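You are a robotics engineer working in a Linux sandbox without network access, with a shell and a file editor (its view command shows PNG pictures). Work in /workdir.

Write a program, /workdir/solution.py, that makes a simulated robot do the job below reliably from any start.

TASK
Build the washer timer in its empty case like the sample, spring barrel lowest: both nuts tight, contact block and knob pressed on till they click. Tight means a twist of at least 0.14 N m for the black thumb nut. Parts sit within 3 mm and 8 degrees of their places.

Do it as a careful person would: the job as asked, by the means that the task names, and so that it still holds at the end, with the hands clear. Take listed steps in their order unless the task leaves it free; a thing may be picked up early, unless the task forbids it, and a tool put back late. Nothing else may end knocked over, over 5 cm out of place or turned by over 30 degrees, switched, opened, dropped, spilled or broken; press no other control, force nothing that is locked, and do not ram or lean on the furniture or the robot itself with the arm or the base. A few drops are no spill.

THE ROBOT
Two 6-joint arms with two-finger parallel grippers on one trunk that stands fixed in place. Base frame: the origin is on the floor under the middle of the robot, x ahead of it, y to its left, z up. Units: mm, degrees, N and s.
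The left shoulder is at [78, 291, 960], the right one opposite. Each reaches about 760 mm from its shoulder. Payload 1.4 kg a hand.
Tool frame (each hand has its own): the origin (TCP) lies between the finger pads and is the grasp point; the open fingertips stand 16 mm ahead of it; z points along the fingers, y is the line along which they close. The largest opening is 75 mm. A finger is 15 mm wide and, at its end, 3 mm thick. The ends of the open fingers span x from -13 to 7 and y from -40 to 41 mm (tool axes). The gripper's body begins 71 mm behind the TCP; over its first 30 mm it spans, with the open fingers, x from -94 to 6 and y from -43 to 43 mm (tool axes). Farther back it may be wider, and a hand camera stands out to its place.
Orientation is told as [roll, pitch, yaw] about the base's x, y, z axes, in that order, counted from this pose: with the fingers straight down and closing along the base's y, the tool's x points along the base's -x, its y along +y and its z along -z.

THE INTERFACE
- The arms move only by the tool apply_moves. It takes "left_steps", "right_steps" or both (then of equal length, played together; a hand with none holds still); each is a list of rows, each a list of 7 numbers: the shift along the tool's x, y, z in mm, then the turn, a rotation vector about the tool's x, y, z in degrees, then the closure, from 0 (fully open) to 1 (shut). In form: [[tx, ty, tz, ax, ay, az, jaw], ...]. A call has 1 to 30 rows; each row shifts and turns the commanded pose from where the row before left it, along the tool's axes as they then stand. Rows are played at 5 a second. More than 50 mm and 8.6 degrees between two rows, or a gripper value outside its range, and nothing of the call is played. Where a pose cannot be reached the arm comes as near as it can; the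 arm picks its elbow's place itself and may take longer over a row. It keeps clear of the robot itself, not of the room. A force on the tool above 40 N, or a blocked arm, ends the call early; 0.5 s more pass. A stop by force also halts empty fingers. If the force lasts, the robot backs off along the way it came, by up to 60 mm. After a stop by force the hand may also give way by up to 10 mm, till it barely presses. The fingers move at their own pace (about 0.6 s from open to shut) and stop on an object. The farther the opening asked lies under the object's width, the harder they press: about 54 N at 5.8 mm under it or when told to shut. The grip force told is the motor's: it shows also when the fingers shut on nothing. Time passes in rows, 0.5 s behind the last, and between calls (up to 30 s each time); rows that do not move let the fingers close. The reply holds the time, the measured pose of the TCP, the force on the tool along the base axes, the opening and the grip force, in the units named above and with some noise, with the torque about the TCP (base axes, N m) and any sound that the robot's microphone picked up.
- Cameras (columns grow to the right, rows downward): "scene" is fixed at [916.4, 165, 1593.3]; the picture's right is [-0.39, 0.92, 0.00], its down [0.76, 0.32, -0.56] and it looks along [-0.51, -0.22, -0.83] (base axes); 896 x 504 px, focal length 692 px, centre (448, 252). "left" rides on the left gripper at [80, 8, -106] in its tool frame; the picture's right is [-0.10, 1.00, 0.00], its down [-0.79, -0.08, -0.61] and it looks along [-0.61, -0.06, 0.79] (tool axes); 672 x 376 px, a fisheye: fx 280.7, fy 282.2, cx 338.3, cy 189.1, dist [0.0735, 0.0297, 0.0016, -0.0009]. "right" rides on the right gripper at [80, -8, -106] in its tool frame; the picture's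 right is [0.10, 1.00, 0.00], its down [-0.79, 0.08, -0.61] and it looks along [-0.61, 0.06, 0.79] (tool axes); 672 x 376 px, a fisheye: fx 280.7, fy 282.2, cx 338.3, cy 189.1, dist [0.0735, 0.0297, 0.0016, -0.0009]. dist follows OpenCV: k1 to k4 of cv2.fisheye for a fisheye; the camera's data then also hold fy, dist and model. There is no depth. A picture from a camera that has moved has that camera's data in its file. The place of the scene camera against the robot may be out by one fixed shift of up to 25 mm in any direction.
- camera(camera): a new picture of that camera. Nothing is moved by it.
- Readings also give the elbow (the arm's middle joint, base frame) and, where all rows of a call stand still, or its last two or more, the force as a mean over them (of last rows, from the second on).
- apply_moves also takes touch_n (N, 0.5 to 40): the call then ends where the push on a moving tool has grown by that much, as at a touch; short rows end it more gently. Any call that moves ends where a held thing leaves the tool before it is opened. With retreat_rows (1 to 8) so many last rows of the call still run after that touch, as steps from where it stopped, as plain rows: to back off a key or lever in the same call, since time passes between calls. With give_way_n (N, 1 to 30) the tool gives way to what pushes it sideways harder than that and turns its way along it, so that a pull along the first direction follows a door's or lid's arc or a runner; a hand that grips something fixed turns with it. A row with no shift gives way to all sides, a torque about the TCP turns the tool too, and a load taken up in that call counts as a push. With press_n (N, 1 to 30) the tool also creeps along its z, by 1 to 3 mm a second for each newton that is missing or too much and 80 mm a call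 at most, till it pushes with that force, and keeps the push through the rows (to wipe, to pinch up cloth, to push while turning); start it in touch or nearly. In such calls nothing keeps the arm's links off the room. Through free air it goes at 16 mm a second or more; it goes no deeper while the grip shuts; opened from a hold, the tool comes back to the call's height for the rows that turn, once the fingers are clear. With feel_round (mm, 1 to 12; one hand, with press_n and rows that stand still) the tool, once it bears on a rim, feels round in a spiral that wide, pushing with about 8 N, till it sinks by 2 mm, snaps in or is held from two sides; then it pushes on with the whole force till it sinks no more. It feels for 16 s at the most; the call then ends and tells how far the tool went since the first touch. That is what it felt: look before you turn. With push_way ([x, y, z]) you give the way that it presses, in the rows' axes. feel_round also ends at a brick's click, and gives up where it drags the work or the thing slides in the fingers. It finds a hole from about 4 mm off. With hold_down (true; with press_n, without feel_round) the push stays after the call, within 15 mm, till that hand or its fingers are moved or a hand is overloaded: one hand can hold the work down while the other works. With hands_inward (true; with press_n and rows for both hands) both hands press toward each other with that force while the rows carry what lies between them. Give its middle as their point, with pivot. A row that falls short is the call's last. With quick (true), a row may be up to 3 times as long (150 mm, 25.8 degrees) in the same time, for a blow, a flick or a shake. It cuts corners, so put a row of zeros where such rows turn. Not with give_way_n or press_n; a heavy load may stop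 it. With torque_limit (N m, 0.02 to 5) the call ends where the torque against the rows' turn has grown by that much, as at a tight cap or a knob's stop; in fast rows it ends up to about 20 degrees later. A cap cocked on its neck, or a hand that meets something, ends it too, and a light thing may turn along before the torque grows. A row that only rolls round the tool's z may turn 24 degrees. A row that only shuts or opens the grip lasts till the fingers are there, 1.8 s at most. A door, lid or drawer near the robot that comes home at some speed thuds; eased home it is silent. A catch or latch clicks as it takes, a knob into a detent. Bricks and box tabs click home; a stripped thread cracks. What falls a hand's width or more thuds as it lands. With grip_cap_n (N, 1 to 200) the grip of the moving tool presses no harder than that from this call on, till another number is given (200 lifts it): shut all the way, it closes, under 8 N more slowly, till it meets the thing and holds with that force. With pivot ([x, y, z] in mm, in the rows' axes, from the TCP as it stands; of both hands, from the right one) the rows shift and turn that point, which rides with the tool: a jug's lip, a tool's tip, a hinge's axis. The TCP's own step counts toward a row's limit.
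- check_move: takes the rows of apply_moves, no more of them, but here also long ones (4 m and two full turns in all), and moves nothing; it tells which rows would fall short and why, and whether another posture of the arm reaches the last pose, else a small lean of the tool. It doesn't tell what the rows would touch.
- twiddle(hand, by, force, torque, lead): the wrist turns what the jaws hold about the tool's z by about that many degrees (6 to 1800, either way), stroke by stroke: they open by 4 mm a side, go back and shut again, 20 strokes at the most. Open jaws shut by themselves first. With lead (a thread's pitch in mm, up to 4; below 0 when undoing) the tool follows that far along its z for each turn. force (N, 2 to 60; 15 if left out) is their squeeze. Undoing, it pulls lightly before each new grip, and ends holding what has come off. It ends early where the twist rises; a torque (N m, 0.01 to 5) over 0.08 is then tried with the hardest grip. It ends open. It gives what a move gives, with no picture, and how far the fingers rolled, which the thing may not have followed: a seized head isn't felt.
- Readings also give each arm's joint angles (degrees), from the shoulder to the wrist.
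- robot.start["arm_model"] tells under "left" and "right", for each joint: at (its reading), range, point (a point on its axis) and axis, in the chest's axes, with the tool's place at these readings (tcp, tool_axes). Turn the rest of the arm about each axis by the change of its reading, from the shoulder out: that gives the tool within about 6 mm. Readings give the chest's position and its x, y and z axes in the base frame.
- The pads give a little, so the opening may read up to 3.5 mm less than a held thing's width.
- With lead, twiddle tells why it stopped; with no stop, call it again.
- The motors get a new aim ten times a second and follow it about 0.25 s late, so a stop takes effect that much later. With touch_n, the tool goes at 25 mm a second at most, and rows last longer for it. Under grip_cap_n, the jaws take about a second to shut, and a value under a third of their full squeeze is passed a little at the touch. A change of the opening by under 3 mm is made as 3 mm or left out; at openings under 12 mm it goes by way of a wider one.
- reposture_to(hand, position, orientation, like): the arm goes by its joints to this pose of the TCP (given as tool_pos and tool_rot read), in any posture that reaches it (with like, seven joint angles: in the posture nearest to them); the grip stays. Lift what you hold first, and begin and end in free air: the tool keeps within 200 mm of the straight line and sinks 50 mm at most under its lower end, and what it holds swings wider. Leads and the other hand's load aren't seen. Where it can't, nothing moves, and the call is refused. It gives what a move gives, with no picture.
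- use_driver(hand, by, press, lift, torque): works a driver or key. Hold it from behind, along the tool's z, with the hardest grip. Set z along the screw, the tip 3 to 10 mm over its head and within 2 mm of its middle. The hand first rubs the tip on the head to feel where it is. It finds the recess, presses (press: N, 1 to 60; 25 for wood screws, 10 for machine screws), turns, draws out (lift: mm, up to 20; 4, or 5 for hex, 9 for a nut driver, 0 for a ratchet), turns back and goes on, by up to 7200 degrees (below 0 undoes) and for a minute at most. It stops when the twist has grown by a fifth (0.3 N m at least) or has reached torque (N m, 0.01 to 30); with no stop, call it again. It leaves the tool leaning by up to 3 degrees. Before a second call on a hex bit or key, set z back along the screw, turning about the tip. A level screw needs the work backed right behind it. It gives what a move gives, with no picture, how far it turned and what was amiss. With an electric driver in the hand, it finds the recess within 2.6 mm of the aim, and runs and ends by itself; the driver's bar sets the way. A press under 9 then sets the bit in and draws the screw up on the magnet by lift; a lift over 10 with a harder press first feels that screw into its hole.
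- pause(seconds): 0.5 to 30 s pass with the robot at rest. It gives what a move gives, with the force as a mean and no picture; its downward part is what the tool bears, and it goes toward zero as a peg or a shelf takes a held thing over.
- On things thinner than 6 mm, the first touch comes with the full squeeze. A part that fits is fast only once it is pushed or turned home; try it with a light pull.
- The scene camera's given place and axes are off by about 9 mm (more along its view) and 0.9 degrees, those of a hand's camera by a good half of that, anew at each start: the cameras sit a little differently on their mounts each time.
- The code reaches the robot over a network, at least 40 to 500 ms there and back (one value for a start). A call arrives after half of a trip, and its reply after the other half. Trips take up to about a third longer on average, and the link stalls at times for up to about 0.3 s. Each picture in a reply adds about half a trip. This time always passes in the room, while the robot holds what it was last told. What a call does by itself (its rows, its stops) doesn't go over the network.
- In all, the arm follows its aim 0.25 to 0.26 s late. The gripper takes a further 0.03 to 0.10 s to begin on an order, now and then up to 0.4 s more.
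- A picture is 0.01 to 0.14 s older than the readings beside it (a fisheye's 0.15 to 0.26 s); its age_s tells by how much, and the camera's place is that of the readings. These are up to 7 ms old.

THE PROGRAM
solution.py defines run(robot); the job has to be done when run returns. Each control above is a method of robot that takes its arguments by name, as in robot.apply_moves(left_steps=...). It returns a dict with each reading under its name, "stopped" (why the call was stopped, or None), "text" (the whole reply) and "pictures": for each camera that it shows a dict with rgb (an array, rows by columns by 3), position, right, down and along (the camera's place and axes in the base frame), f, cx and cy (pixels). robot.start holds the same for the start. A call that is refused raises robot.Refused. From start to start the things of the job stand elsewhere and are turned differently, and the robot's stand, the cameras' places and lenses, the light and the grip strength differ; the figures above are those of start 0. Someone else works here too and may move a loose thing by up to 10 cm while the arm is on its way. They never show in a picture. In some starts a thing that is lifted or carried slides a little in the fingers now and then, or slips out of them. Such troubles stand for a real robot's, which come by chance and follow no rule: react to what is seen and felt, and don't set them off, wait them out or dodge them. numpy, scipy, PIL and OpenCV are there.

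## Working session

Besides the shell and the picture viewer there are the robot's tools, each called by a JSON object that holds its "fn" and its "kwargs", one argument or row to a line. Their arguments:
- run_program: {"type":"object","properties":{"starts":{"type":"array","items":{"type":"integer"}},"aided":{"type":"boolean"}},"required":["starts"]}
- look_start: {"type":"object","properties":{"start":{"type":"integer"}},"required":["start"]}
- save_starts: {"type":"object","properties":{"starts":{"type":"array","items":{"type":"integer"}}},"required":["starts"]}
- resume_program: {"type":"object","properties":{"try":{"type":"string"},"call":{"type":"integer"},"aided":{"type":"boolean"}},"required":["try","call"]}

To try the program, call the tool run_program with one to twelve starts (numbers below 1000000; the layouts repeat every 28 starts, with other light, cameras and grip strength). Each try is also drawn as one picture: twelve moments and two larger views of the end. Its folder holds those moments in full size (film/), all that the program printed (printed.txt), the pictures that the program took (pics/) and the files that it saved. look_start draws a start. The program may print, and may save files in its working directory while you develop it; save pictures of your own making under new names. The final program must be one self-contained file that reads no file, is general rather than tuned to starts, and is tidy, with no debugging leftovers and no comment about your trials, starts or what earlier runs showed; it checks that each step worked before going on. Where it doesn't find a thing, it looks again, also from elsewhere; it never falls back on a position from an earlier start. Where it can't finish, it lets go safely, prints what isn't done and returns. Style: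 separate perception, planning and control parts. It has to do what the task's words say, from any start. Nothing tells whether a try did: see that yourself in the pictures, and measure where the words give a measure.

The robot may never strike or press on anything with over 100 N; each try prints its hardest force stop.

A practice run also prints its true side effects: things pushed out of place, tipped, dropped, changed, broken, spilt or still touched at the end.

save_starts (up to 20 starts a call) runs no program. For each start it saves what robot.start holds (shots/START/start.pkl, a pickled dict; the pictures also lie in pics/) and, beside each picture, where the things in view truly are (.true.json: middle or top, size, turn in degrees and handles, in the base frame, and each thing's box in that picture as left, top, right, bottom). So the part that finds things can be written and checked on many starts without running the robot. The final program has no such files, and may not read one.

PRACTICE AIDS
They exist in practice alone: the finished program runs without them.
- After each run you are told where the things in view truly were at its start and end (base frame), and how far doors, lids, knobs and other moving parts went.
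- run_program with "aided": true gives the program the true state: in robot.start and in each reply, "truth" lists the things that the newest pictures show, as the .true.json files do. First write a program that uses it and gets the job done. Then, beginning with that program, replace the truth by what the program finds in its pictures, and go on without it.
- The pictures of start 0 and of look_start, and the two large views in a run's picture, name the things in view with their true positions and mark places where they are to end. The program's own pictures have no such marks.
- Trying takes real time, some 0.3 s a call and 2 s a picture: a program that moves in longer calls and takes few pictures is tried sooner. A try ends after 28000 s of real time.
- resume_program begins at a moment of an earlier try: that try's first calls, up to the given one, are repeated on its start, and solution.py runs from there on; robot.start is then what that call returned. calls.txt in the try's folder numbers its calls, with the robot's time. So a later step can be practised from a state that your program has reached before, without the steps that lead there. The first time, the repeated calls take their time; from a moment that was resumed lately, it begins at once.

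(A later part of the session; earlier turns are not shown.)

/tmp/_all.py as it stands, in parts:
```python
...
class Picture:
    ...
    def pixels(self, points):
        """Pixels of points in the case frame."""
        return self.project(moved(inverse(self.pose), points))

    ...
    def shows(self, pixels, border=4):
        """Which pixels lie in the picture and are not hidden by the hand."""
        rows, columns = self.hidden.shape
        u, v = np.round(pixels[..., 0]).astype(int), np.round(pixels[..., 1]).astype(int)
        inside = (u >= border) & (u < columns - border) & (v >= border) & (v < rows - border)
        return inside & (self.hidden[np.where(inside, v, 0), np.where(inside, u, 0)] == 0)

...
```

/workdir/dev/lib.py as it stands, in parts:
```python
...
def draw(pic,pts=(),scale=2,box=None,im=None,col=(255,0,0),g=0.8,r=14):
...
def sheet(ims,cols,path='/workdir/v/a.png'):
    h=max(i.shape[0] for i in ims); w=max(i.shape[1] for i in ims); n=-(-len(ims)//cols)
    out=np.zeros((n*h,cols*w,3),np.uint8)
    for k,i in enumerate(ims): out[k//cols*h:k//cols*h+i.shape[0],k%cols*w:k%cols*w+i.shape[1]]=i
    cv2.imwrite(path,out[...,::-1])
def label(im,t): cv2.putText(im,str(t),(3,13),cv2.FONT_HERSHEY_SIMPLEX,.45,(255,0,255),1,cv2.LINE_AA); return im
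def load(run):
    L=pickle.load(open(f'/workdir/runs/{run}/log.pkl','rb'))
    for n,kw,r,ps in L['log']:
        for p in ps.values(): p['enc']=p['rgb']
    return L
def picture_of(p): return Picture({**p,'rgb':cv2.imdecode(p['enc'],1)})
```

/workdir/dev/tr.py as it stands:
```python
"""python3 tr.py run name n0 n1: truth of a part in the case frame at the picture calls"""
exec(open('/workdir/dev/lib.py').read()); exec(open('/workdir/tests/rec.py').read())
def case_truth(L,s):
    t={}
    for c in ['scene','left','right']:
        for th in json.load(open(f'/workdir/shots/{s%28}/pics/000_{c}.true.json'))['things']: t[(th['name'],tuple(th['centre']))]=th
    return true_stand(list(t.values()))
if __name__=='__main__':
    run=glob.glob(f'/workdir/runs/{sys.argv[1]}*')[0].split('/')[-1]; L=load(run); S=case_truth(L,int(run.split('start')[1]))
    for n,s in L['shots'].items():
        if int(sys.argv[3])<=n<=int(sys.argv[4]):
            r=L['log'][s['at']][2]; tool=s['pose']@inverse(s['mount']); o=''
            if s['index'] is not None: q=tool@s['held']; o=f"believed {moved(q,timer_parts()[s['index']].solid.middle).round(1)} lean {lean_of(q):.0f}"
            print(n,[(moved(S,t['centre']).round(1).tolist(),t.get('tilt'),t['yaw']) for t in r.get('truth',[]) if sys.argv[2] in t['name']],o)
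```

```bash
cd /workdir/dev; cat dr.py | head -40; python dr.py 024 025 026 027 029 2>&1 | tail -40
```

```text
exec(open('/workdir/dev/tr.py').read().split("if __name__")[0])
import re
for d in sorted(sum((glob.glob(f'/workdir/runs/{a}*') for a in sys.argv[1:]),[])):
    notes=open(d+'/notes.txt').read().split('\n'); L=None; cur=None
    for k,l in enumerate(notes):
        m=re.match(r'(\d+)\|\d+ == (.*?) (left|right|PULL) \S+ (\[.*?\])',l)
        if m: cur=m
        if 'left the tool' in l and not any('stroke' in x for x in notes[k:k+3]):
            run=d.split('/')[-1]; L=L or load(run); S=case_truth(L,int(run.split('start')[1])); n=int(l.split('|')[0]); r=L['log'][n-1][2]
            tip=moved(S@read_pose(r,cur[3]),FINGERTIP); after=None
            for e in L['log'][n:n+40]:
                ts=[t for t in e[2].get('truth',[]) if cur[2] in t['name']]
                if e[0]=='camera' and ts: after=[(moved(S,t['centre']).round().tolist(),t.get('tilt')) for t in ts]; break
            print(run,n,cur[2],'from',cur[4],re.search(r'row \d+',l)[0],'of',len(L['log'][n-1][1].get(cur[3]+'_steps',[])),'tip',tip.round(),'->',after)
025_start41 633 thumb nut from [-147.0 -87.0 0.0] row 11 of 14 tip [-148.  -68.   43.] -> [([-0.0, -59.0, 63.0], 0), ([-0.0, 61.0, 68.0], 0)]
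025_start43 160 white gear from [27.0 424.5 -3.0] row 5 of 5 tip [ 29. 424.  32.] -> [([31.0, 421.0, 4.0], 0)]
026_start66 129 brass gear from [-48.0 167.0 0.0] row 9 of 14 tip [-2. 68. 94.] -> [([-11.0, 115.0, 5.0], 0)]
027_start69 154 switch cam from [-19.0 96.0 0.0] row 6 of 11 tip [-7. 45. 90.] -> [([-14.0, 121.0, 13.0], 90)]
027_start83 134 brass gear from [-17.0 345.0 -3.0] row 5 of 5 tip [-23. 341.  26.] -> [([-16.0, 342.0, 2.0], 0)]
027_start83 277 top plate from [-106.1 -193.7 10.0] row 5 of 5 tip [-108. -125.   30.] -> [([-94.0, -194.0, 12.0], 0)]
027_start89 46 spring barrel from [-75.0 387.0 -3.0] row 13 of 27 tip [-14. 175.  86.] -> [([-26.0, 233.0, 8.0], 0)]
027_start89 279 top plate from [-10.0 130.0 0.0] row 5 of 5 tip [-28. 124.  36.] -> [([-11.0, 123.0, 2.0], 0)]
```

```bash
cd /workdir; cat src/20_tracking.py; cat tests/dbg.py; cat build.sh
```

```text
# ======================================================================================
# Perception: pictures and the fitting of models to their edges
# ======================================================================================

class Picture:
    """A camera picture with its lens."""

    def __init__(self, data):
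        self.image = data["rgb"].astype(np.float32) / 255
        self.linear = self.image ** 2.2
        self.focal = np.array([data["f"], data.get("fy", data["f"])])
        self.centre = np.array([data["cx"], data["cy"]]) - 0.5
        self.fisheye = data["dist"] if data.get("model") == "fisheye" else None
        axes = Rotation.from_matrix(np.array([data["right"], data["down"], data["along"]]).T)
        self.told = frame(axes.as_matrix(), data["position"])
        self.hidden = np.zeros(self.image.shape[:2], np.uint8)
        self.pose = None        # in the case frame
        self.fit = None         # of that pose, if the picture shows the case

    def _bend(self, angle):
        return angle * np.polyval([*self.fisheye[::-1], 1], angle * angle)

    def project(self, points):
        """Pixels of points in the camera's frame."""
        if self.fisheye is None:
            return points[..., :2] / np.maximum(points[..., 2:], 1e-3) * self.focal + self.centre
        off_axis = np.maximum(length(points[..., :2]), 1e-9)
        bent = self._bend(np.minimum(np.arctan2(off_axis, points[..., 2]), 1.5))
        return points[..., :2] * (bent / off_axis)[..., None] * self.focal + self.centre

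    def pixels(self, points):
        """Pixels of points in the case frame."""
        return self.project(moved(inverse(self.pose), points))

    def rays(self, pixels):
        flat = (pixels - self.centre) / self.focal
        if self.fisheye is None:
            return unit(np.concatenate([flat, np.ones_like(flat[..., :1])], -1))
        angles = np.linspace(0, 1.5, 1501)
        angle = np.interp(length(flat), self._bend(angles), angles)[..., None]
        return np.concatenate([unit(flat) * np.sin(angle), np.cos(angle)], -1)

    def shows(self, pixels, border=4):
        """Which pixels lie in the picture and are not hidden by the hand."""
        rows, columns = self.hidden.shape
        u, v = np.round(pixels[..., 0]).astype(int), np.round(pixels[..., 1]).astype(int)
        inside = (u >= border) & (u < columns - border) & (v >= border) & (v < rows - border)
        return inside & (self.hidden[np.where(inside, v, 0), np.where(inside, u, 0)] == 0)

    def hide(self, points, margin=3):
        """Marks the outline of points in the camera's frame as hidden."""
        hull = cv2.convexHull(np.round(self.project(points)).astype(np.int32))
        cv2.fillConvexPoly(self.hidden, hull, 1)
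        cv2.polylines(self.hidden, [hull], True, 1, 2 * margin)

    def hide_hand(self, mount, opening):
        """Marks the fingers and the gripper's body as hidden; mount is the camera in the tool frame."""
        to_camera = inverse(mount)
        for side in (-1, 1):
            rim, edge = finger_lines(opening, side)
            root = [(-75, side * opening / 2, -62), (FINGER_BACK, side * (opening / 2 + 25), -58)]
            self.hide(moved(to_camera, np.vstack([rim, edge[:7]])))
            self.hide(moved(to_camera, np.vstack([rim[5:], edge[6:], root])))
        wide = max(50, opening / 2 + 26)
        body = [(x, y, z) for x in (-94, 9) for y in np.linspace(-wide, wide, 7) for z in (-53, -110)]
        self.hide(moved(to_camera, body))


def sample(image, pixels):
    pixels = pixels.astype(np.float32)
    return cv2.remap(image, pixels[..., 0], pixels[..., 1], cv2.INTER_CUBIC, borderMode=cv2.BORDER_REPLICATE)


@dataclass
class Outline:
    """Edge points that a picture should show."""
    points: np.ndarray      # in the frame of the tracked thing
    normals: np.ndarray     # in the picture
    contrast: np.ndarray    # change of colour along the normal; NaN where it is not known
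    stuff: np.ndarray       # behind and ahead of the edge


def outline_of(picture, solids, pose, others=(), width=2.0, tops_only=False):
    """The visible, clean edges of solids that stand at pose among the other bodies."""
    to_camera = inverse(picture.pose) @ pose
    eye = picture.pose[:3, 3]
    bodies = [(solid, pose) for solid in solids] + list(others)
    edges = [solid.edges(inverse(to_camera)[:3, 3]) for solid in solids]
    points, tangents = (np.vstack(column) for column in zip(*edges))
    seen = moved(to_camera, points)
    pixels = picture.project(seen)
    along = (picture.project(seen + 0.1 * tangents @ to_camera[:3, :3].T) - pixels) * 10
    k = np.flatnonzero(picture.shows(pixels) & (seen[:, 2] > 10) & (length(along) > 0.25))
    sight = moved(pose, points[k]) - eye
    k = k[cast(bodies, eye, unit(sight))[0] > length(sight) - 0.3]
    normals = unit(along[k])[:, ::-1] * (-1, 1)
    probes = pixels[k, None] + np.array([-width, -0.25, 0.25, width])[:, None] * normals[:, None]
    _, stuff, top = cast(bodies, eye, picture.rays(probes).reshape(-1, 3) @ picture.pose[:3, :3].T)
    stuff, top = stuff.reshape(-1, 4), top.reshape(-1, 4)
    look = 2 * stuff + top
    clean = (look[:, 1] != look[:, 2]) & (look[:, 0] == look[:, 1]) & (look[:, 2] == look[:, 3])
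    if tops_only:
        clean &= (np.isin(stuff[:, 1:3], solids[0].stuff) & top[:, 1:3]).any(1)
    colour = PALETTE[stuff[:, 1:3]] * np.where(top[:, 1:3], 1, 0.5)[..., None]
    mat_rim = (np.sort(stuff[:, 1:3]) == (0, STUFFS.index("mat"))).all(1)
    colour[mat_rim] = np.sign(stuff[mat_rim, 1:3, None]) * (-1, 2, -1)      # whatever lies beyond is less green
    return Outline(points[k][clean], normals[clean], (colour[:, 1] - colour[:, 0])[clean], stuff[clean, 1:3])


def find_edges(image, pixels, normals, contrast, reach):
    """Offset along the normal and strength of the likeliest edge near each pixel of a linear image."""
    offsets = np.arange(-reach - 2, reach + 2.01, 0.5)
    line = pixels[:, None] + offsets[:, None] * normals[:, None]
    across = (normals[:, ::-1] * (-1, 1))[:, None]
    profile = sum(sample(image, line + side * across) for side in (-1, 0, 1)) / 3
    slope = (profile[:, 4:] - profile[:, :-4]) * 0.45 / (np.abs(profile).mean((1, 2), keepdims=True) + 0.01) ** 0.55
    offsets = offsets[2:-2]
    known = np.isfinite(contrast[:, 0])
    expected = np.where(known[:, None], contrast, 1)
    expected = unit(expected - 0.7 * expected.mean(1, keepdims=True))
    strength = np.where(known[:, None], np.einsum("nkc,nc->nk", slope, expected), length(slope))
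    inner = strength[:, 1:-1]
    peak = (inner >= strength[:, :-2]) & (inner > strength[:, 2:]) & (inner > 0)
    rank = np.where(peak, np.sqrt(np.abs(inner)) * np.exp(-0.5 * (offsets[1:-1] / reach) ** 2), 0)
    best, each = rank.argmax(1) + 1, np.arange(len(rank))
    before, at, after = (strength[each, best + k] for k in (-1, 0, 1))
    fine = 0.25 * np.clip((before - after) / np.minimum(before - 2 * at + after, -1e-9), -1, 1)
    return offsets[best] + fine, np.where(rank.max(1) > 0, at, 0)


@dataclass
class Fit:
    """The result of fitting a model to a picture."""
    pose: np.ndarray
    information: np.ndarray = field(default_factory=lambda: np.zeros((6, 6)))
    support: float = 0.0    # share of the expected edge points that were found
    count: int = 0          # number of the expected edge points


EDGE_NOISE = 0.8    # px; neighbouring edge points share their errors


def fit_edges(image, lens, start, doubt, outline_at, reaches, clear=0.08, slack=0.0):
    """Moves a pose (thing to camera) until its outline lies on the image's edges.

    doubt is the covariance of the start as a step in the thing's own frame; outline_at gives the
    Outline for a pose; reaches are the search widths in pixels, round by round. clear is the strength
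    of a clear edge; slack tells by how many pixels the true outline may differ from the model's.
    """
    prior = np.linalg.inv(doubt)
    total, fit = np.zeros(6), Fit(start)
    for reach in np.add(reaches, 1.5 * slack):
        pose = start @ nudge(total)
        outline = outline_at(pose)
        if len(outline.points) < 8:
            return Fit(start)
        pixels = lens.project(moved(pose, outline.points))
        offset, strength = find_edges(image, pixels, outline.normals, outline.contrast, reach)
        probes = pose @ nudge(np.eye(6) * 1e-3)
        slopes = np.einsum("kni,ni->nk", lens.project(moved(probes, outline.points)) - pixels, outline.normals) * 1e3
        trust = np.clip(strength / clear, 0, 1) ** 2
        step = np.zeros(6)
        for scale in np.geomspace(reach, max(0.4, reach / 5, 1.5 * slack), 8):
            weight = trust / (1 + ((offset - slopes @ step) / scale) ** 2) ** 2 / max(EDGE_NOISE, scale / 2) ** 2
            information = slopes.T @ (slopes * weight[:, None])
            step = np.linalg.solve(information + prior, slopes.T @ (weight * offset) - prior @ total)
        total = step_of(nudge(total) @ nudge(step))
        support = np.mean(trust * (np.abs(offset - slopes @ step) < 0.7 + slack))
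        fit = Fit(start @ nudge(total), information, support, len(offset))
    return fit


def fit_part(picture, part, pose, doubt, others, reaches, lifted=False):
    """Fits the pose of a part to a picture whose own pose is known.

    Its teeth are blurred away; the foot of a rippled rim that is not lifted is lost in its shadow.
    """
    def outline_at(to_camera):
        return outline_of(picture, [part.solid], picture.pose @ to_camera, others, tops_only=part.ripple and not lifted)

    start = inverse(picture.pose) @ pose
    scale = picture.focal[0] / length(start[:3, 3])
    blur = 0.35 * part.teeth * scale
    image = cv2.GaussianBlur(picture.linear, (0, 0), blur) if blur > 0.5 else picture.linear
    fit = fit_edges(image, picture, start, doubt, outline_at, reaches, 0.08 / np.hypot(1, blur), part.ripple * scale)
    fit.pose = picture.pose @ fit.pose
    return fit


def fit_held(picture, part, tool, held, others):
    """Fits a part between the fingers, where it may have slid down; held is its last pose in the tool frame."""
    def fit_from(rise, doubt, reaches):
        return fit_part(picture, part, raised(tool @ held, rise), to_part @ doubt @ to_part.T, others, reaches, True)

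    to_part = adjoint(inverse(held) @ frame(origin=FINGERTIP))
    fit = fit_from(0, spread((0.7, 0.3, 0.5), (0.3, 0.5, 0.3)), (3, 2, 1.5))
    if fit.support > 0.8:
        return fit
    loose = spread((1, 0.3, 1), (0.3, 2, 0.3)) + along_own_axes(tool, spread((0, 0, 2), 0))
    slid = max((fit_from(rise, loose, (5, 3, 2, 1.5)) for rise in range(3, -13, -3)), key=lambda fit: fit.support)
    note(f"     steady {fit.support:.2f} slid {slid.support:.2f}")  #DBG
    return slid if slid.support > (1.15 if part.round else 1.25) * fit.support + 0.05 else fit


def adjoint(pose):
    """Turns a small step in the frame at pose into the same motion in the outer frame."""
    axes, (x, y, z) = pose[:3, :3], pose[:3, 3]
    lever = np.radians(np.array([[0, -z, y], [z, 0, -x], [-y, x, 0]]))
    return np.block([[axes, lever @ axes], [np.zeros((3, 3)), axes]])


def spread(shift, angle):
    """The covariance of a step from its standard deviations."""
    return np.diag(np.r_[np.broadcast_to(shift, 3), np.broadcast_to(angle, 3)].astype(float) ** 2)


def along_own_axes(pose, doubt):
    """The covariance of a step along the outer axes, told along the axes of a pose."""
    back = np.kron(np.eye(2), pose[:3, :3].T)
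    return back @ doubt @ back.T


def fit_camera(picture, doubt, others=(), reaches=(6, 3, 2, 1.5)):
    """Fits the pose of a picture to the case, the sample and the mat."""
    guess = picture.pose
    to_case = adjoint(guess)

    def outline_at(to_camera):
        picture.pose = inverse(to_camera)
        return outline_of(picture, (CASE, BENCH), np.eye(4), others)

    fit = fit_edges(picture.linear, picture, inverse(guess), to_case @ doubt @ to_case.T, outline_at, reaches)
    picture.pose = guess
    pose = inverse(fit.pose)
    to_case = adjoint(pose)
    return Fit(pose, to_case.T @ fit.information @ to_case, fit.support, fit.count)


def fit_mount(pictures, told_mount):
    """Where a hand's camera truly sits in the tool frame, from pictures with the fingers open."""
    lens, image = pictures[0], np.mean([p.linear for p in pictures], 0)
    points, tangents, outward = [], [], []
    for side in (-1, 1):
        for line, out in zip(finger_lines(FULL_OPENING, side), (-side, side)):
            for share in (0.17, 0.5, 0.83):
                points.append(line[:-1] + share * np.diff(line, axis=0))
                tangents.append(unit(np.diff(line, axis=0)))
                outward.append(np.tile((0, out, 0), (len(line) - 1, 1)))
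    points, tangents, outward = np.vstack(points), np.vstack(tangents), np.vstack(outward)

    def outline_at(pose):
        pixels = lens.project(moved(pose, points))
        normals = unit(lens.project(moved(pose, points + 0.1 * tangents)) - pixels)[:, ::-1] * (-1, 1)
        normals *= np.sign(np.sum(normals * (lens.project(moved(pose, points + outward)) - pixels), 1))[:, None]
        return Outline(points, normals, np.ones((len(points), 3)), None)

    start = inverse(told_mount)
    normals = outline_at(start).normals
    bright = cv2.GaussianBlur(np.log(image.max(2) + 0.02), (0, 0), 1.5)
    grid = np.arange(-15, 15.1, 1.5)
    starts = start @ frame(origin=np.stack(np.meshgrid(grid, grid, grid), -1).reshape(-1, 3))
    pixels = lens.project(moved(starts, points))
    rise = sample(bright, pixels + 2 * normals) - sample(bright, pixels - 2 * normals)
    start = starts[np.minimum(rise, 1).sum(1).argmax()]
    fit = fit_edges(image, lens, start, spread(5, 0.4), outline_at, (4, 3, 2, 1.5))
    fit.pose = inverse(fit.pose)
    return fit




# ---- dev only
import pickle, time, os, traceback
np.set_printoptions(suppress=True,precision=1,linewidth=220,formatter={'float':lambda x:f'{x:.1f}'})
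class Rec:
    def __init__(s,robot,start=None):
        s.robot=robot; s.start=start or robot.start; s.Refused=robot.Refused; s.log=[]; s.t=0; s.n=0; s.pics=0
    def __getattr__(s,name):
        f=getattr(s.robot,name)
        def call(**kw):
            r=f(**kw); s.n+=1; s.pics+=name=='camera'
            s.log.append((name,kw,{k:v for k,v in r.items() if k!='pictures'},{c:{k:(v if k!='rgb' else cv2.imencode('.png',v)[1]) for k,v in p.items()} for c,p in (r.get('pictures') or {}).items()}))
            s.t=r.get('time_s',s.t)
            e=extra(r) if name!='camera' else []
            if e: note('  !!',*e)
            return r
        return call
    def save(s): pickle.dump(dict(start=s.start,log=s.log,shots=SHOTS),open('log.pkl','wb'))
def extra(r):
    return [l for l in r['text'].split('\n') if l and not l.startswith(('left_','right_','time','chest','right joints','left joints','truth','stops so far'))]
def desc(T): return f'{np.degrees(np.arcsin(-T[2,0])):.0f}/{wrapped(np.degrees(np.arctan2(T[1,1],T[0,1]))-90):.0f}'
REC=None; SHOTS={}
NOTES=open('notes.txt','a')
_print=print
def note(*a): _print(f'{REC.n}|{REC.t:.0f}' if REC else '',*a,flush=True,file=NOTES)
def print(*a):
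    note('>>',*a); _print(REC.n if REC else '',*a)
def dump_state(obj,path):
    class P(pickle.Pickler):
        def persistent_id(s,o):
            if o is REC: return ('robot',)
            if isinstance(o,type) and globals().get(o.__name__) is o: return ('cls',o.__name__)
    with open(path,'wb') as f: P(f).dump(obj)
def load_state(path):
    class U(pickle.Unpickler):
        def persistent_load(s,k): return REC if k[0]=='robot' else globals()[k[1]]
    return U(open(path,'rb')).load()
def checkpoint(job,name):
    dump_state((job,REC.n),f'state_{REC.n}.pkl'); note('checkpoint',name)
_look=Hand.look
def _loc(self,wide=False):
    f=picture=_look(self,wide)
    SHOTS[REC.n]=dict(pose=picture.pose,mount=self.arm.mount,opening=picture.opening,parts=[p.pose for p in self.world.parts],held=self.held if self.part else None,index=self.world.parts.index(self.part) if self.part else None,at=len(REC.log)-1,base=self.world.base)
    return f
Hand.look=_loc
_run=run
def run(robot):
    global REC
    REC=Rec(robot)
    try:
        if RESUME:
            job,REC.n=load_state(RESUME); fresh=timer_parts()
            for p,q in zip(job.world.parts,fresh): q.pose,q.done,q.mounted,q.score=p.pose,p.done,p.mounted,0
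            job.world.parts=fresh
            global Job
            keep=Job; Job=lambda r: job
        _run(REC)
    except Exception: traceback.print_exc(file=__import__('sys').stdout)
    finally: note('END pics',REC.pics); REC.save()
#!/bin/bash
# ./build.sh final | ./build.sh dev ["ONLY list"] [resume state path]
cd /workdir
if [ "$1" = final ]; then cat src/[0-9]*.py | grep -v '#DBG$' > solution.py
else cat src/[0-9]*.py tests/dbg.py > solution.py; echo "ONLY=[$2]; RESUME='$3'" >> solution.py; fi
python3 -c "import ast;ast.parse(open('solution.py').read())"; wc -l solution.py
```

```bash
cd /workdir; cat src/10_geometry.py | sed -n 1,224p; grep -n "left the tool" runs/029_start107/notes.txt | head -3
```

```text
"""Builds the washer timer in its empty case.

Lengths are in mm, angles in degrees. Poses are 4x4 matrices in the case frame: its origin lies on
the mat under the middle of the empty case, x points away from the contact block's side, y from the
sample to the empty case, z up.
"""
import re
from dataclasses import dataclass, field

import cv2
import numpy as np
from scipy.spatial.transform import Rotation


# ======================================================================================
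# Geometry
# ======================================================================================

UP = np.array([0.0, 0.0, 1.0])


def turn(vector):
    """Rotation matrices of rotation vectors."""
    vector = np.asarray(vector, float)
    flat = Rotation.from_rotvec(np.radians(vector.reshape(-1, 3))).as_matrix()
    return flat.reshape(vector.shape[:-1] + (3, 3))


def rotvec(axes):
    """Rotation vectors of rotation matrices."""
    flat = Rotation.from_matrix(axes.reshape(-1, 3, 3)).as_rotvec(degrees=True)
    return flat.reshape(axes.shape[:-1])


def frame(axes=np.eye(3), origin=(0, 0, 0)):
    origin = np.asarray(origin, float)
    pose = np.zeros(np.broadcast_shapes(axes.shape[:-2], origin.shape[:-1]) + (4, 4))
    pose[..., :3, :3] = axes
    pose[..., :3, 3] = origin
    pose[..., 3, 3] = 1
    return pose


def inverse(pose):
    back = np.swapaxes(pose[..., :3, :3], -1, -2)
    return frame(back, -(back @ pose[..., :3, 3:])[..., 0])


def moved(pose, points):
    points = np.asarray(points, float)
    if pose.ndim == 2:
        return points @ pose[:3, :3].T + pose[:3, 3]
    return points @ np.swapaxes(pose[..., :3, :3], -1, -2) + pose[..., None, :3, 3]


def nudge(step):
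    """The pose of a shift and a rotation vector."""
    step = np.asarray(step, float)
    return frame(turn(step[..., 3:]), step[..., :3])


def step_of(pose):
    """The shift and the rotation vector of a pose."""
    return np.concatenate([pose[..., :3, 3], rotvec(pose[..., :3, :3])], -1)


def shifted(pose, shift):
    return frame(pose[..., :3, :3], pose[..., :3, 3] + shift)


def raised(pose, height):
    return shifted(pose, UP * height)


def about_z(angle):
    return turn(np.asarray(angle, float)[..., None] * UP)


def upright(origin, yaw=0.0):
    return frame(about_z(yaw), origin)


def yaw_of(pose):
    return np.degrees(np.arctan2(pose[..., 1, 0], pose[..., 0, 0]))


def lean_of(pose):
    return np.degrees(np.arccos(np.clip(pose[..., 2, 2], -1, 1)))


def wrapped(angle):
    return (angle + 180) % 360 - 180


def length(vectors):
    return np.linalg.norm(vectors, axis=-1)


def unit(vectors):
    return vectors / np.maximum(length(vectors), 1e-9)[..., None]


def between(start, end, share):
    """Poses on the straight way from start to end."""
    share = np.asarray(share, float)[..., None]
    axes = turn(share * rotvec(end[:3, :3] @ start[:3, :3].T)) @ start[:3, :3]
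    return frame(axes, start[:3, 3] + share * (end[:3, 3] - start[:3, 3]))


FINGERS_DOWN = np.diag([-1.0, 1.0, -1.0])


def tool_axes(tilt, heading):
    """Fingers that close level and lean by tilt towards the heading; the camera is behind them."""
    return about_z(heading) @ turn(np.asarray(tilt, float)[..., None] * (0, -1, 0)) @ FINGERS_DOWN


def level_axes(tool):
    """The level way in which a tool's camera looks, the way across it, and up."""
    across = unit(tool[:3, 1] * (1, 1, 0))
    return np.array([np.cross(across, UP), across, UP]).T


class Solid:
    """A rigid thing made of boxes (x0, x1, y0, y1, z0, z1, stuff) and of cylinders along z
    (x, y, radius, z0, z1, stuff)."""

    def __init__(self, boxes=(), cylinders=(), spacing=3.0):
        self.boxes = np.array([b[:6] for b in boxes], float).reshape(-1, 3, 2)
        self.cylinders = np.array([c[:5] for c in cylinders], float).reshape(-1, 5)
        self.stuff = np.array([STUFFS.index(p[-1]) for p in (*boxes, *cylinders)])
        self._lay_edges(spacing)
        self.middle = (self.points.min(0) + self.points.max(0)) / 2
        self.radius = length(self.points - self.middle).max() + 1

    def _lay_edges(self, spacing):
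        def spread(count):
            count = max(2, int(count))
            return (np.arange(count) + 0.5) / count

        points, tangents, flanks = [], [], []
        for box in self.boxes:
            for axis in range(3):
                span = box[axis, 1] - box[axis, 0]
                along = box[axis, 0] + span * spread(span / spacing / (1 if span < 200 else 3))
                first, second = (a for a in range(3) if a != axis)
                for a in box[first]:
                    for b in box[second]:
                        edge = np.zeros((len(along), 3))
                        edge[:, axis], edge[:, first], edge[:, second] = along, a, b
                        points.append(edge)
                        tangents.append(np.tile(np.eye(3)[axis], (len(along), 1)))
        for x, y, radius, low, high in self.cylinders:
            angle = 2 * np.pi * spread(max(12, 2 * np.pi * radius / spacing))
            cos, sin = np.cos(angle), np.sin(angle)
            for z in (low, high):
                points.append(np.c_[x + radius * cos, y + radius * sin, z + 0 * cos])
                tangents.append(np.c_[-sin, cos, 0 * cos])
            for share in spread(1.5 * (high - low) / spacing):
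                flanks += [(x, y, radius, low + share * (high - low), side) for side in (-1, 1)]
        self.points, self.tangents = np.vstack(points), np.vstack(tangents)
        self.flanks = np.array(flanks).reshape(-1, 5)

    def hulls(self):
        """The corner points of each box and cylinder."""
        ring = np.exp(1j * np.linspace(0, 2 * np.pi, 16, endpoint=False))
        hulls = [np.stack(np.meshgrid(*box), -1).reshape(-1, 3) for box in self.boxes]
        for x, y, radius, *ends in self.cylinders:
            hulls.append(np.array([(x + p.real, y + p.imag, z) for p in radius * ring for z in ends]))
        return hulls

    def edges(self, eye):
        """Points and tangents of all edges, with the cylinders' outlines as seen from the eye."""
        x, y, radius, z, side = self.flanks.T
        away = np.hypot(eye[0] - x, eye[1] - y)
        angle = np.arctan2(eye[1] - y, eye[0] - x) + side * np.arccos(np.minimum(radius / away, 1))
        outline = np.c_[x + radius * np.cos(angle), y + radius * np.sin(angle), z]
        return np.vstack([self.points, outline]), np.vstack([self.tangents, np.tile(UP, (len(x), 1))])

    def cast(self, eye, rays):
        """For each ray: the range of its first hit, the stuff there and the axis of the face."""
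        reach = np.full(len(rays), np.inf)
        stuff = np.zeros(len(rays), int)
        face = np.full(len(rays), 2)
        slope = 1 / np.where(np.abs(rays) < 1e-9, 1e-9, rays)
        for box, kind in zip(self.boxes, self.stuff):
            a, b = (box[:, 0] - eye) * slope, (box[:, 1] - eye) * slope
            enter = np.minimum(a, b)
            near = enter.max(1)
            hit = (near < np.maximum(a, b).min(1)) & (near > 0) & (near < reach)
            reach[hit], stuff[hit], face[hit] = near[hit], kind, enter[hit].argmax(1)
        flat = np.maximum(rays[:, 0] ** 2 + rays[:, 1] ** 2, 1e-12)
        for (x, y, radius, low, high), kind in zip(self.cylinders, self.stuff[len(self.boxes):]):
            off = eye[:2] - (x, y)
            mid = -(rays[:, :2] @ off) / flat
            square = mid * mid - (off @ off - radius * radius) / flat
            k = np.flatnonzero(square > 0)
            half = np.sqrt(square[k])
            a, b = (low - eye[2]) * slope[k, 2], (high - eye[2]) * slope[k, 2]
            cap = np.minimum(a, b)
            near = np.maximum(mid[k] - half, cap)
            hit = (near < np.minimum(mid[k] + half, np.maximum(a, b))) & (near > 0) & (near < reach[k])
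            k = k[hit]
            reach[k], stuff[k], face[k] = near[hit], kind, np.where(near[hit] == cap[hit], 2, 0)
        return reach, stuff, face


def cast(bodies, eye, rays):
    """For each ray: the range of its first hit on (solid, pose) pairs, the stuff there, and if it faces up."""
    reach = np.full(len(rays), np.inf)
    stuff = np.zeros(len(rays), int)
    top = np.ones(len(rays), bool)
    for solid, pose in bodies:
        to_middle = moved(pose, solid.middle) - eye
        k = np.flatnonzero(to_middle @ to_middle - (rays @ to_middle) ** 2 < solid.radius ** 2)
        if len(k):
            found = solid.cast(moved(inverse(pose), eye), rays[k] @ pose[:3, :3])
            nearer = found[0] < reach[k]
            k = k[nearer]
            reach[k], stuff[k], face = (column[nearer] for column in found)
            top[k] = np.abs(pose[2, face]) > 0.7
    return reach, stuff, top


272:332|814   !! stopped in row 14 (right hand): the held thing left the tool; the commanded pose is now the measured one
276:339|829   !! stopped in row 12 (right hand): the held thing left the tool; the commanded pose is now the measured one
333:449|1094   !! stopped in row 14 (right hand): the held thing left the tool; the commanded pose is now the measured one
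```

```bash
cd /workdir; sed -n 1,400p runs/027_start69/notes.txt | awk -F'|' '$1>=145 && $1<=260' | cut -c1-220 | head -70; ls runs/027_start69/; cat dev/show.py
```

```text
145|296      cam 0.63/562 s1 [-0.3 -0.2 -0.2]
145|296    sight 0.62 [0.0 1.0 0.0]
145|296    fit 1.00/82 sink 0.3 [0.2 -0.4 0.0] [-18.8 96.6 0.0] lean 0
147|298      cam 0.57/257 s1 [0.0 0.1 0.3]
147|298    fit 0.94/81 sink 0.3 [-0.7 -0.9 -0.4] [-18.9 96.4 0.0] lean 1
148|300   deepen 2.4
150|302      cam 0.57/188 s3 [0.1 -0.1 0.3]
150|302    fit 0.79/81 sink 0.3 [-0.6 -0.1 -0.4] [-19.0 96.6 0.0] lean 0
150|302   at grip: ahead 0.2 aside 0.2 deep 0.7 open 36
152|305   shut 23.2 59.0
154|308   !! stopped in row 6 (left hand): the held thing left the tool; the commanded pose is now the measured one
154|308   short [1.1 7.9 -16.6 12.7 5.2 11.1]
154|308 >> the left arm did not get where it was sent
160|318      cam 0.80/1082 s1 [-0.1 0.7 -0.2]
162|321      cam 0.62/462 s1 [0.3 -0.1 -0.2]
164|325      cam 0.86/595 s0 [0.2 -0.1 -0.1]
166|328      cam 0.79/642 s3 [0.8 0.2 -0.6]
168|333      cam 0.70/756 s0 [-0.0 0.2 -0.1]
172|346      cam 0.79/1022 s3 [0.0 1.3 -0.6]
174|349      cam 0.77/950 s4 [-0.7 1.0 -0.4]
174|349 survey switc? conta[-57.0 116.0 6.0]0.52 top p[-107.0 -195.0 10.0]0.48 thumb[-147.0 -88.0 0.0]0.62 thumb[-127.0 141.0 0.0]0.48 knob[27.0 107.0 0.0]0.63
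178|392      cam 0.79/842 s0 [-0.1 0.0 -0.3]
180|395      cam 0.71/521 s2 [0.4 -1.1 -0.1]
182|398      cam 0.76/208 s0 [-0.0 0.1 -0.1]
184|401      cam rejected 0.00/0 s0 [0.0 0.0 0.0]
186|406      cam 0.74/994 s0 [0.0 -0.0 0.1]
190|420      cam 0.84/930 s2 [-0.3 -0.5 -1.1]
192|422      cam 0.80/1046 s2 [-0.7 0.1 0.0]
192|422 survey switc? conta[-57.0 116.0 6.0]0.51 top p[-106.0 -194.0 10.0]0.48 thumb[-127.0 141.0 0.0]0.68 thumb[-146.0 -87.0 0.0]0.65 knob[29.0 107.0 0.0]0.77
195|463   short [0.1 -1.5 3.3 -2.3 0.2 -0.1]
198|465      cam 0.75/845 s12 [-1.0 1.7 -1.3]
200|469      cam 0.62/359 s1 [0.5 -0.3 0.5]
202|472      cam 0.71/133 s0 [-0.1 0.1 -0.1]
204|475      cam rejected 0.43/21 s0 [0.0 0.0 0.0]
206|480      cam 0.80/875 s0 [-0.0 -0.0 0.0]
210|494      cam 0.76/965 s1 [-0.2 0.7 -0.3]
212|496      cam 0.78/1037 s1 [0.5 0.1 -0.2]
212|496 survey switc? conta[-57.0 116.0 6.0]0.55 top p[-107.0 -195.0 10.0]0.47 thumb[-127.0 141.0 0.0]0.63 thumb[-146.0 -87.0 0.0]0.61 knob[27.0 107.0 0.0]0.62
212|496 >> the switch cam is nowhere to be seen
216|536      cam 0.83/1180 s0 [0.1 0.1 0.1]
218|540      cam 0.59/455 s1 [0.0 0.4 0.1]
220|543      cam 0.86/591 s0 [0.3 -0.2 -0.2]
222|546      cam 0.79/649 s1 [0.1 0.3 -0.4]
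224|551      cam 0.71/734 s0 [0.1 -0.2 0.2]
228|565      cam 0.79/1020 s1 [-0.5 0.4 0.5]
230|568      cam 0.74/930 s3 [0.7 -0.1 0.2]
230|568 survey switc? conta[-57.0 116.0 6.0]0.52 top p[-107.0 -195.0 10.0]0.47 thumb[-147.0 -88.0 0.0]0.59 thumb[-127.0 141.0 0.0]0.49 knob[27.0 107.0 0.0]0.71
234|610      cam 0.76/837 s0 [0.2 -0.1 -0.2]
236|613      cam 0.71/522 s0 [-0.1 0.0 -0.1]
238|616      cam 0.71/212 s0 [-0.1 0.2 -0.2]
240|619      cam rejected 0.00/0 s0 [0.0 0.0 0.0]
242|624      cam 0.71/995 s1 [-0.0 0.6 -0.2]
246|639      cam 0.84/934 s10 [-2.6 -0.6 -1.3]
248|641      cam 0.82/1007 s25 [2.1 0.8 0.2]
248|641 survey switc? conta[-57.0 116.0 6.0]0.50 top p[-107.0 -194.0 10.0]0.50 thumb[-127.0 141.0 0.0]0.68 thumb[-146.0 -87.0 0.0]0.64 knob[29.0 107.0 0.0]0.74
252|682      cam 0.76/861 s0 [0.1 -0.1 0.3]
254|686      cam 0.64/354 s0 [0.0 0.2 -0.1]
256|690      cam 0.72/134 s0 [0.1 -0.1 -0.3]
258|692      cam rejected 0.32/49 s0 [0.0 0.0 0.0]
260|697      cam 0.81/870 s0 [-0.0 0.4 -0.0]
calls.txt
film
film.png
log.pkl
notes.txt
pics
printed.txt
solution.py
state_106.pkl
state_124.pkl
state_143.pkl
state_5.pkl
state_55.pkl
state_73.pkl
"""python3 show.py run n1 n2 ... [--part k] [--half 70] [--scale 4]: overlay of the models on the logged pictures"""
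exec(open('/workdir/dev/lib.py').read())
import argparse
ap=argparse.ArgumentParser(); ap.add_argument('run'); ap.add_argument('n',type=int,nargs='+'); ap.add_argument('--part',type=int,default=None)
ap.add_argument('--half',type=int,default=70); ap.add_argument('--scale',type=float,default=3); ap.add_argument('--cols',type=int,default=3); ap.add_argument('--full',action='store_true'); ap.add_argument('--plain',action='store_true')
a=ap.parse_args()
run=glob.glob(f'/workdir/runs/{a.run}*')[0].split('/')[-1]
L=load(run); P=timer_parts(); ims=[]
for n in a.n:
    s=L['shots'][n]; name,kw,r,ps=L['log'][s['at']]
    pic=picture_of(list(ps.values())[0]); pic.pose=s['pose']
    tool=pic.pose@inverse(s['mount'])
    poses=list(s['parts'])
    if s['index'] is not None: poses[s['index']]=tool@s['held']
    k=a.part if a.part is not None else s['index']
    bodies=FURNITURE+[(p.solid,q) for p,q in zip(P,poses) if q is not None]
    c=pic.pixels(moved(poses[k],P[k].solid.middle)) if k is not None else pic.pixels(moved(tool,FINGERTIP))
    box=None if a.full else (c[0]-a.half,c[1]-a.half,c[0]+a.half,c[1]+a.half)
    pic.hide_hand(s['mount'],s['opening'])
    im=draw(pic,[],a.scale,box)
    if not a.plain:
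        o=outline_of(pic,(CASE,BENCH),HERE,bodies); im=draw(pic,pic.pixels(o.points),a.scale,box,im,(0,255,255))
        for p,q in zip(P,poses):
            if q is not None:
                o=outline_of(pic,[p.solid],q,HOUSINGS+bodies,tops_only=True)
                if len(o.points): im=draw(pic,pic.pixels(moved(q,o.points)),a.scale,box,im,(255,0,0))
    ims.append(label(im,n))
sheet(ims,a.cols)
```

```bash
cd /workdir/dev; python - <<'E'
exec(open('/workdir/dev/lib.py').read())
L=load('027_start69'); ims=[]
for n in (145,160,162,164,166,174,180,182,186,200,202):
    s=L['shots'][n]; name,kw,r,ps=L['log'][s['at']]
    pic=picture_of(list(ps.values())[0]); pic.pose=s['pose']
    c=pic.pixels(np.array([-14,121,12.]) if n>150 else np.array([-19,96,4.]))
    if not pic.shows(c[None])[0]: continue
    ims.append(label(draw(pic,[],5,(c[0]-40,c[1]-40,c[0]+40,c[1]+40)),n))
sheet(ims,4)
E
```

```text
(no output)
```

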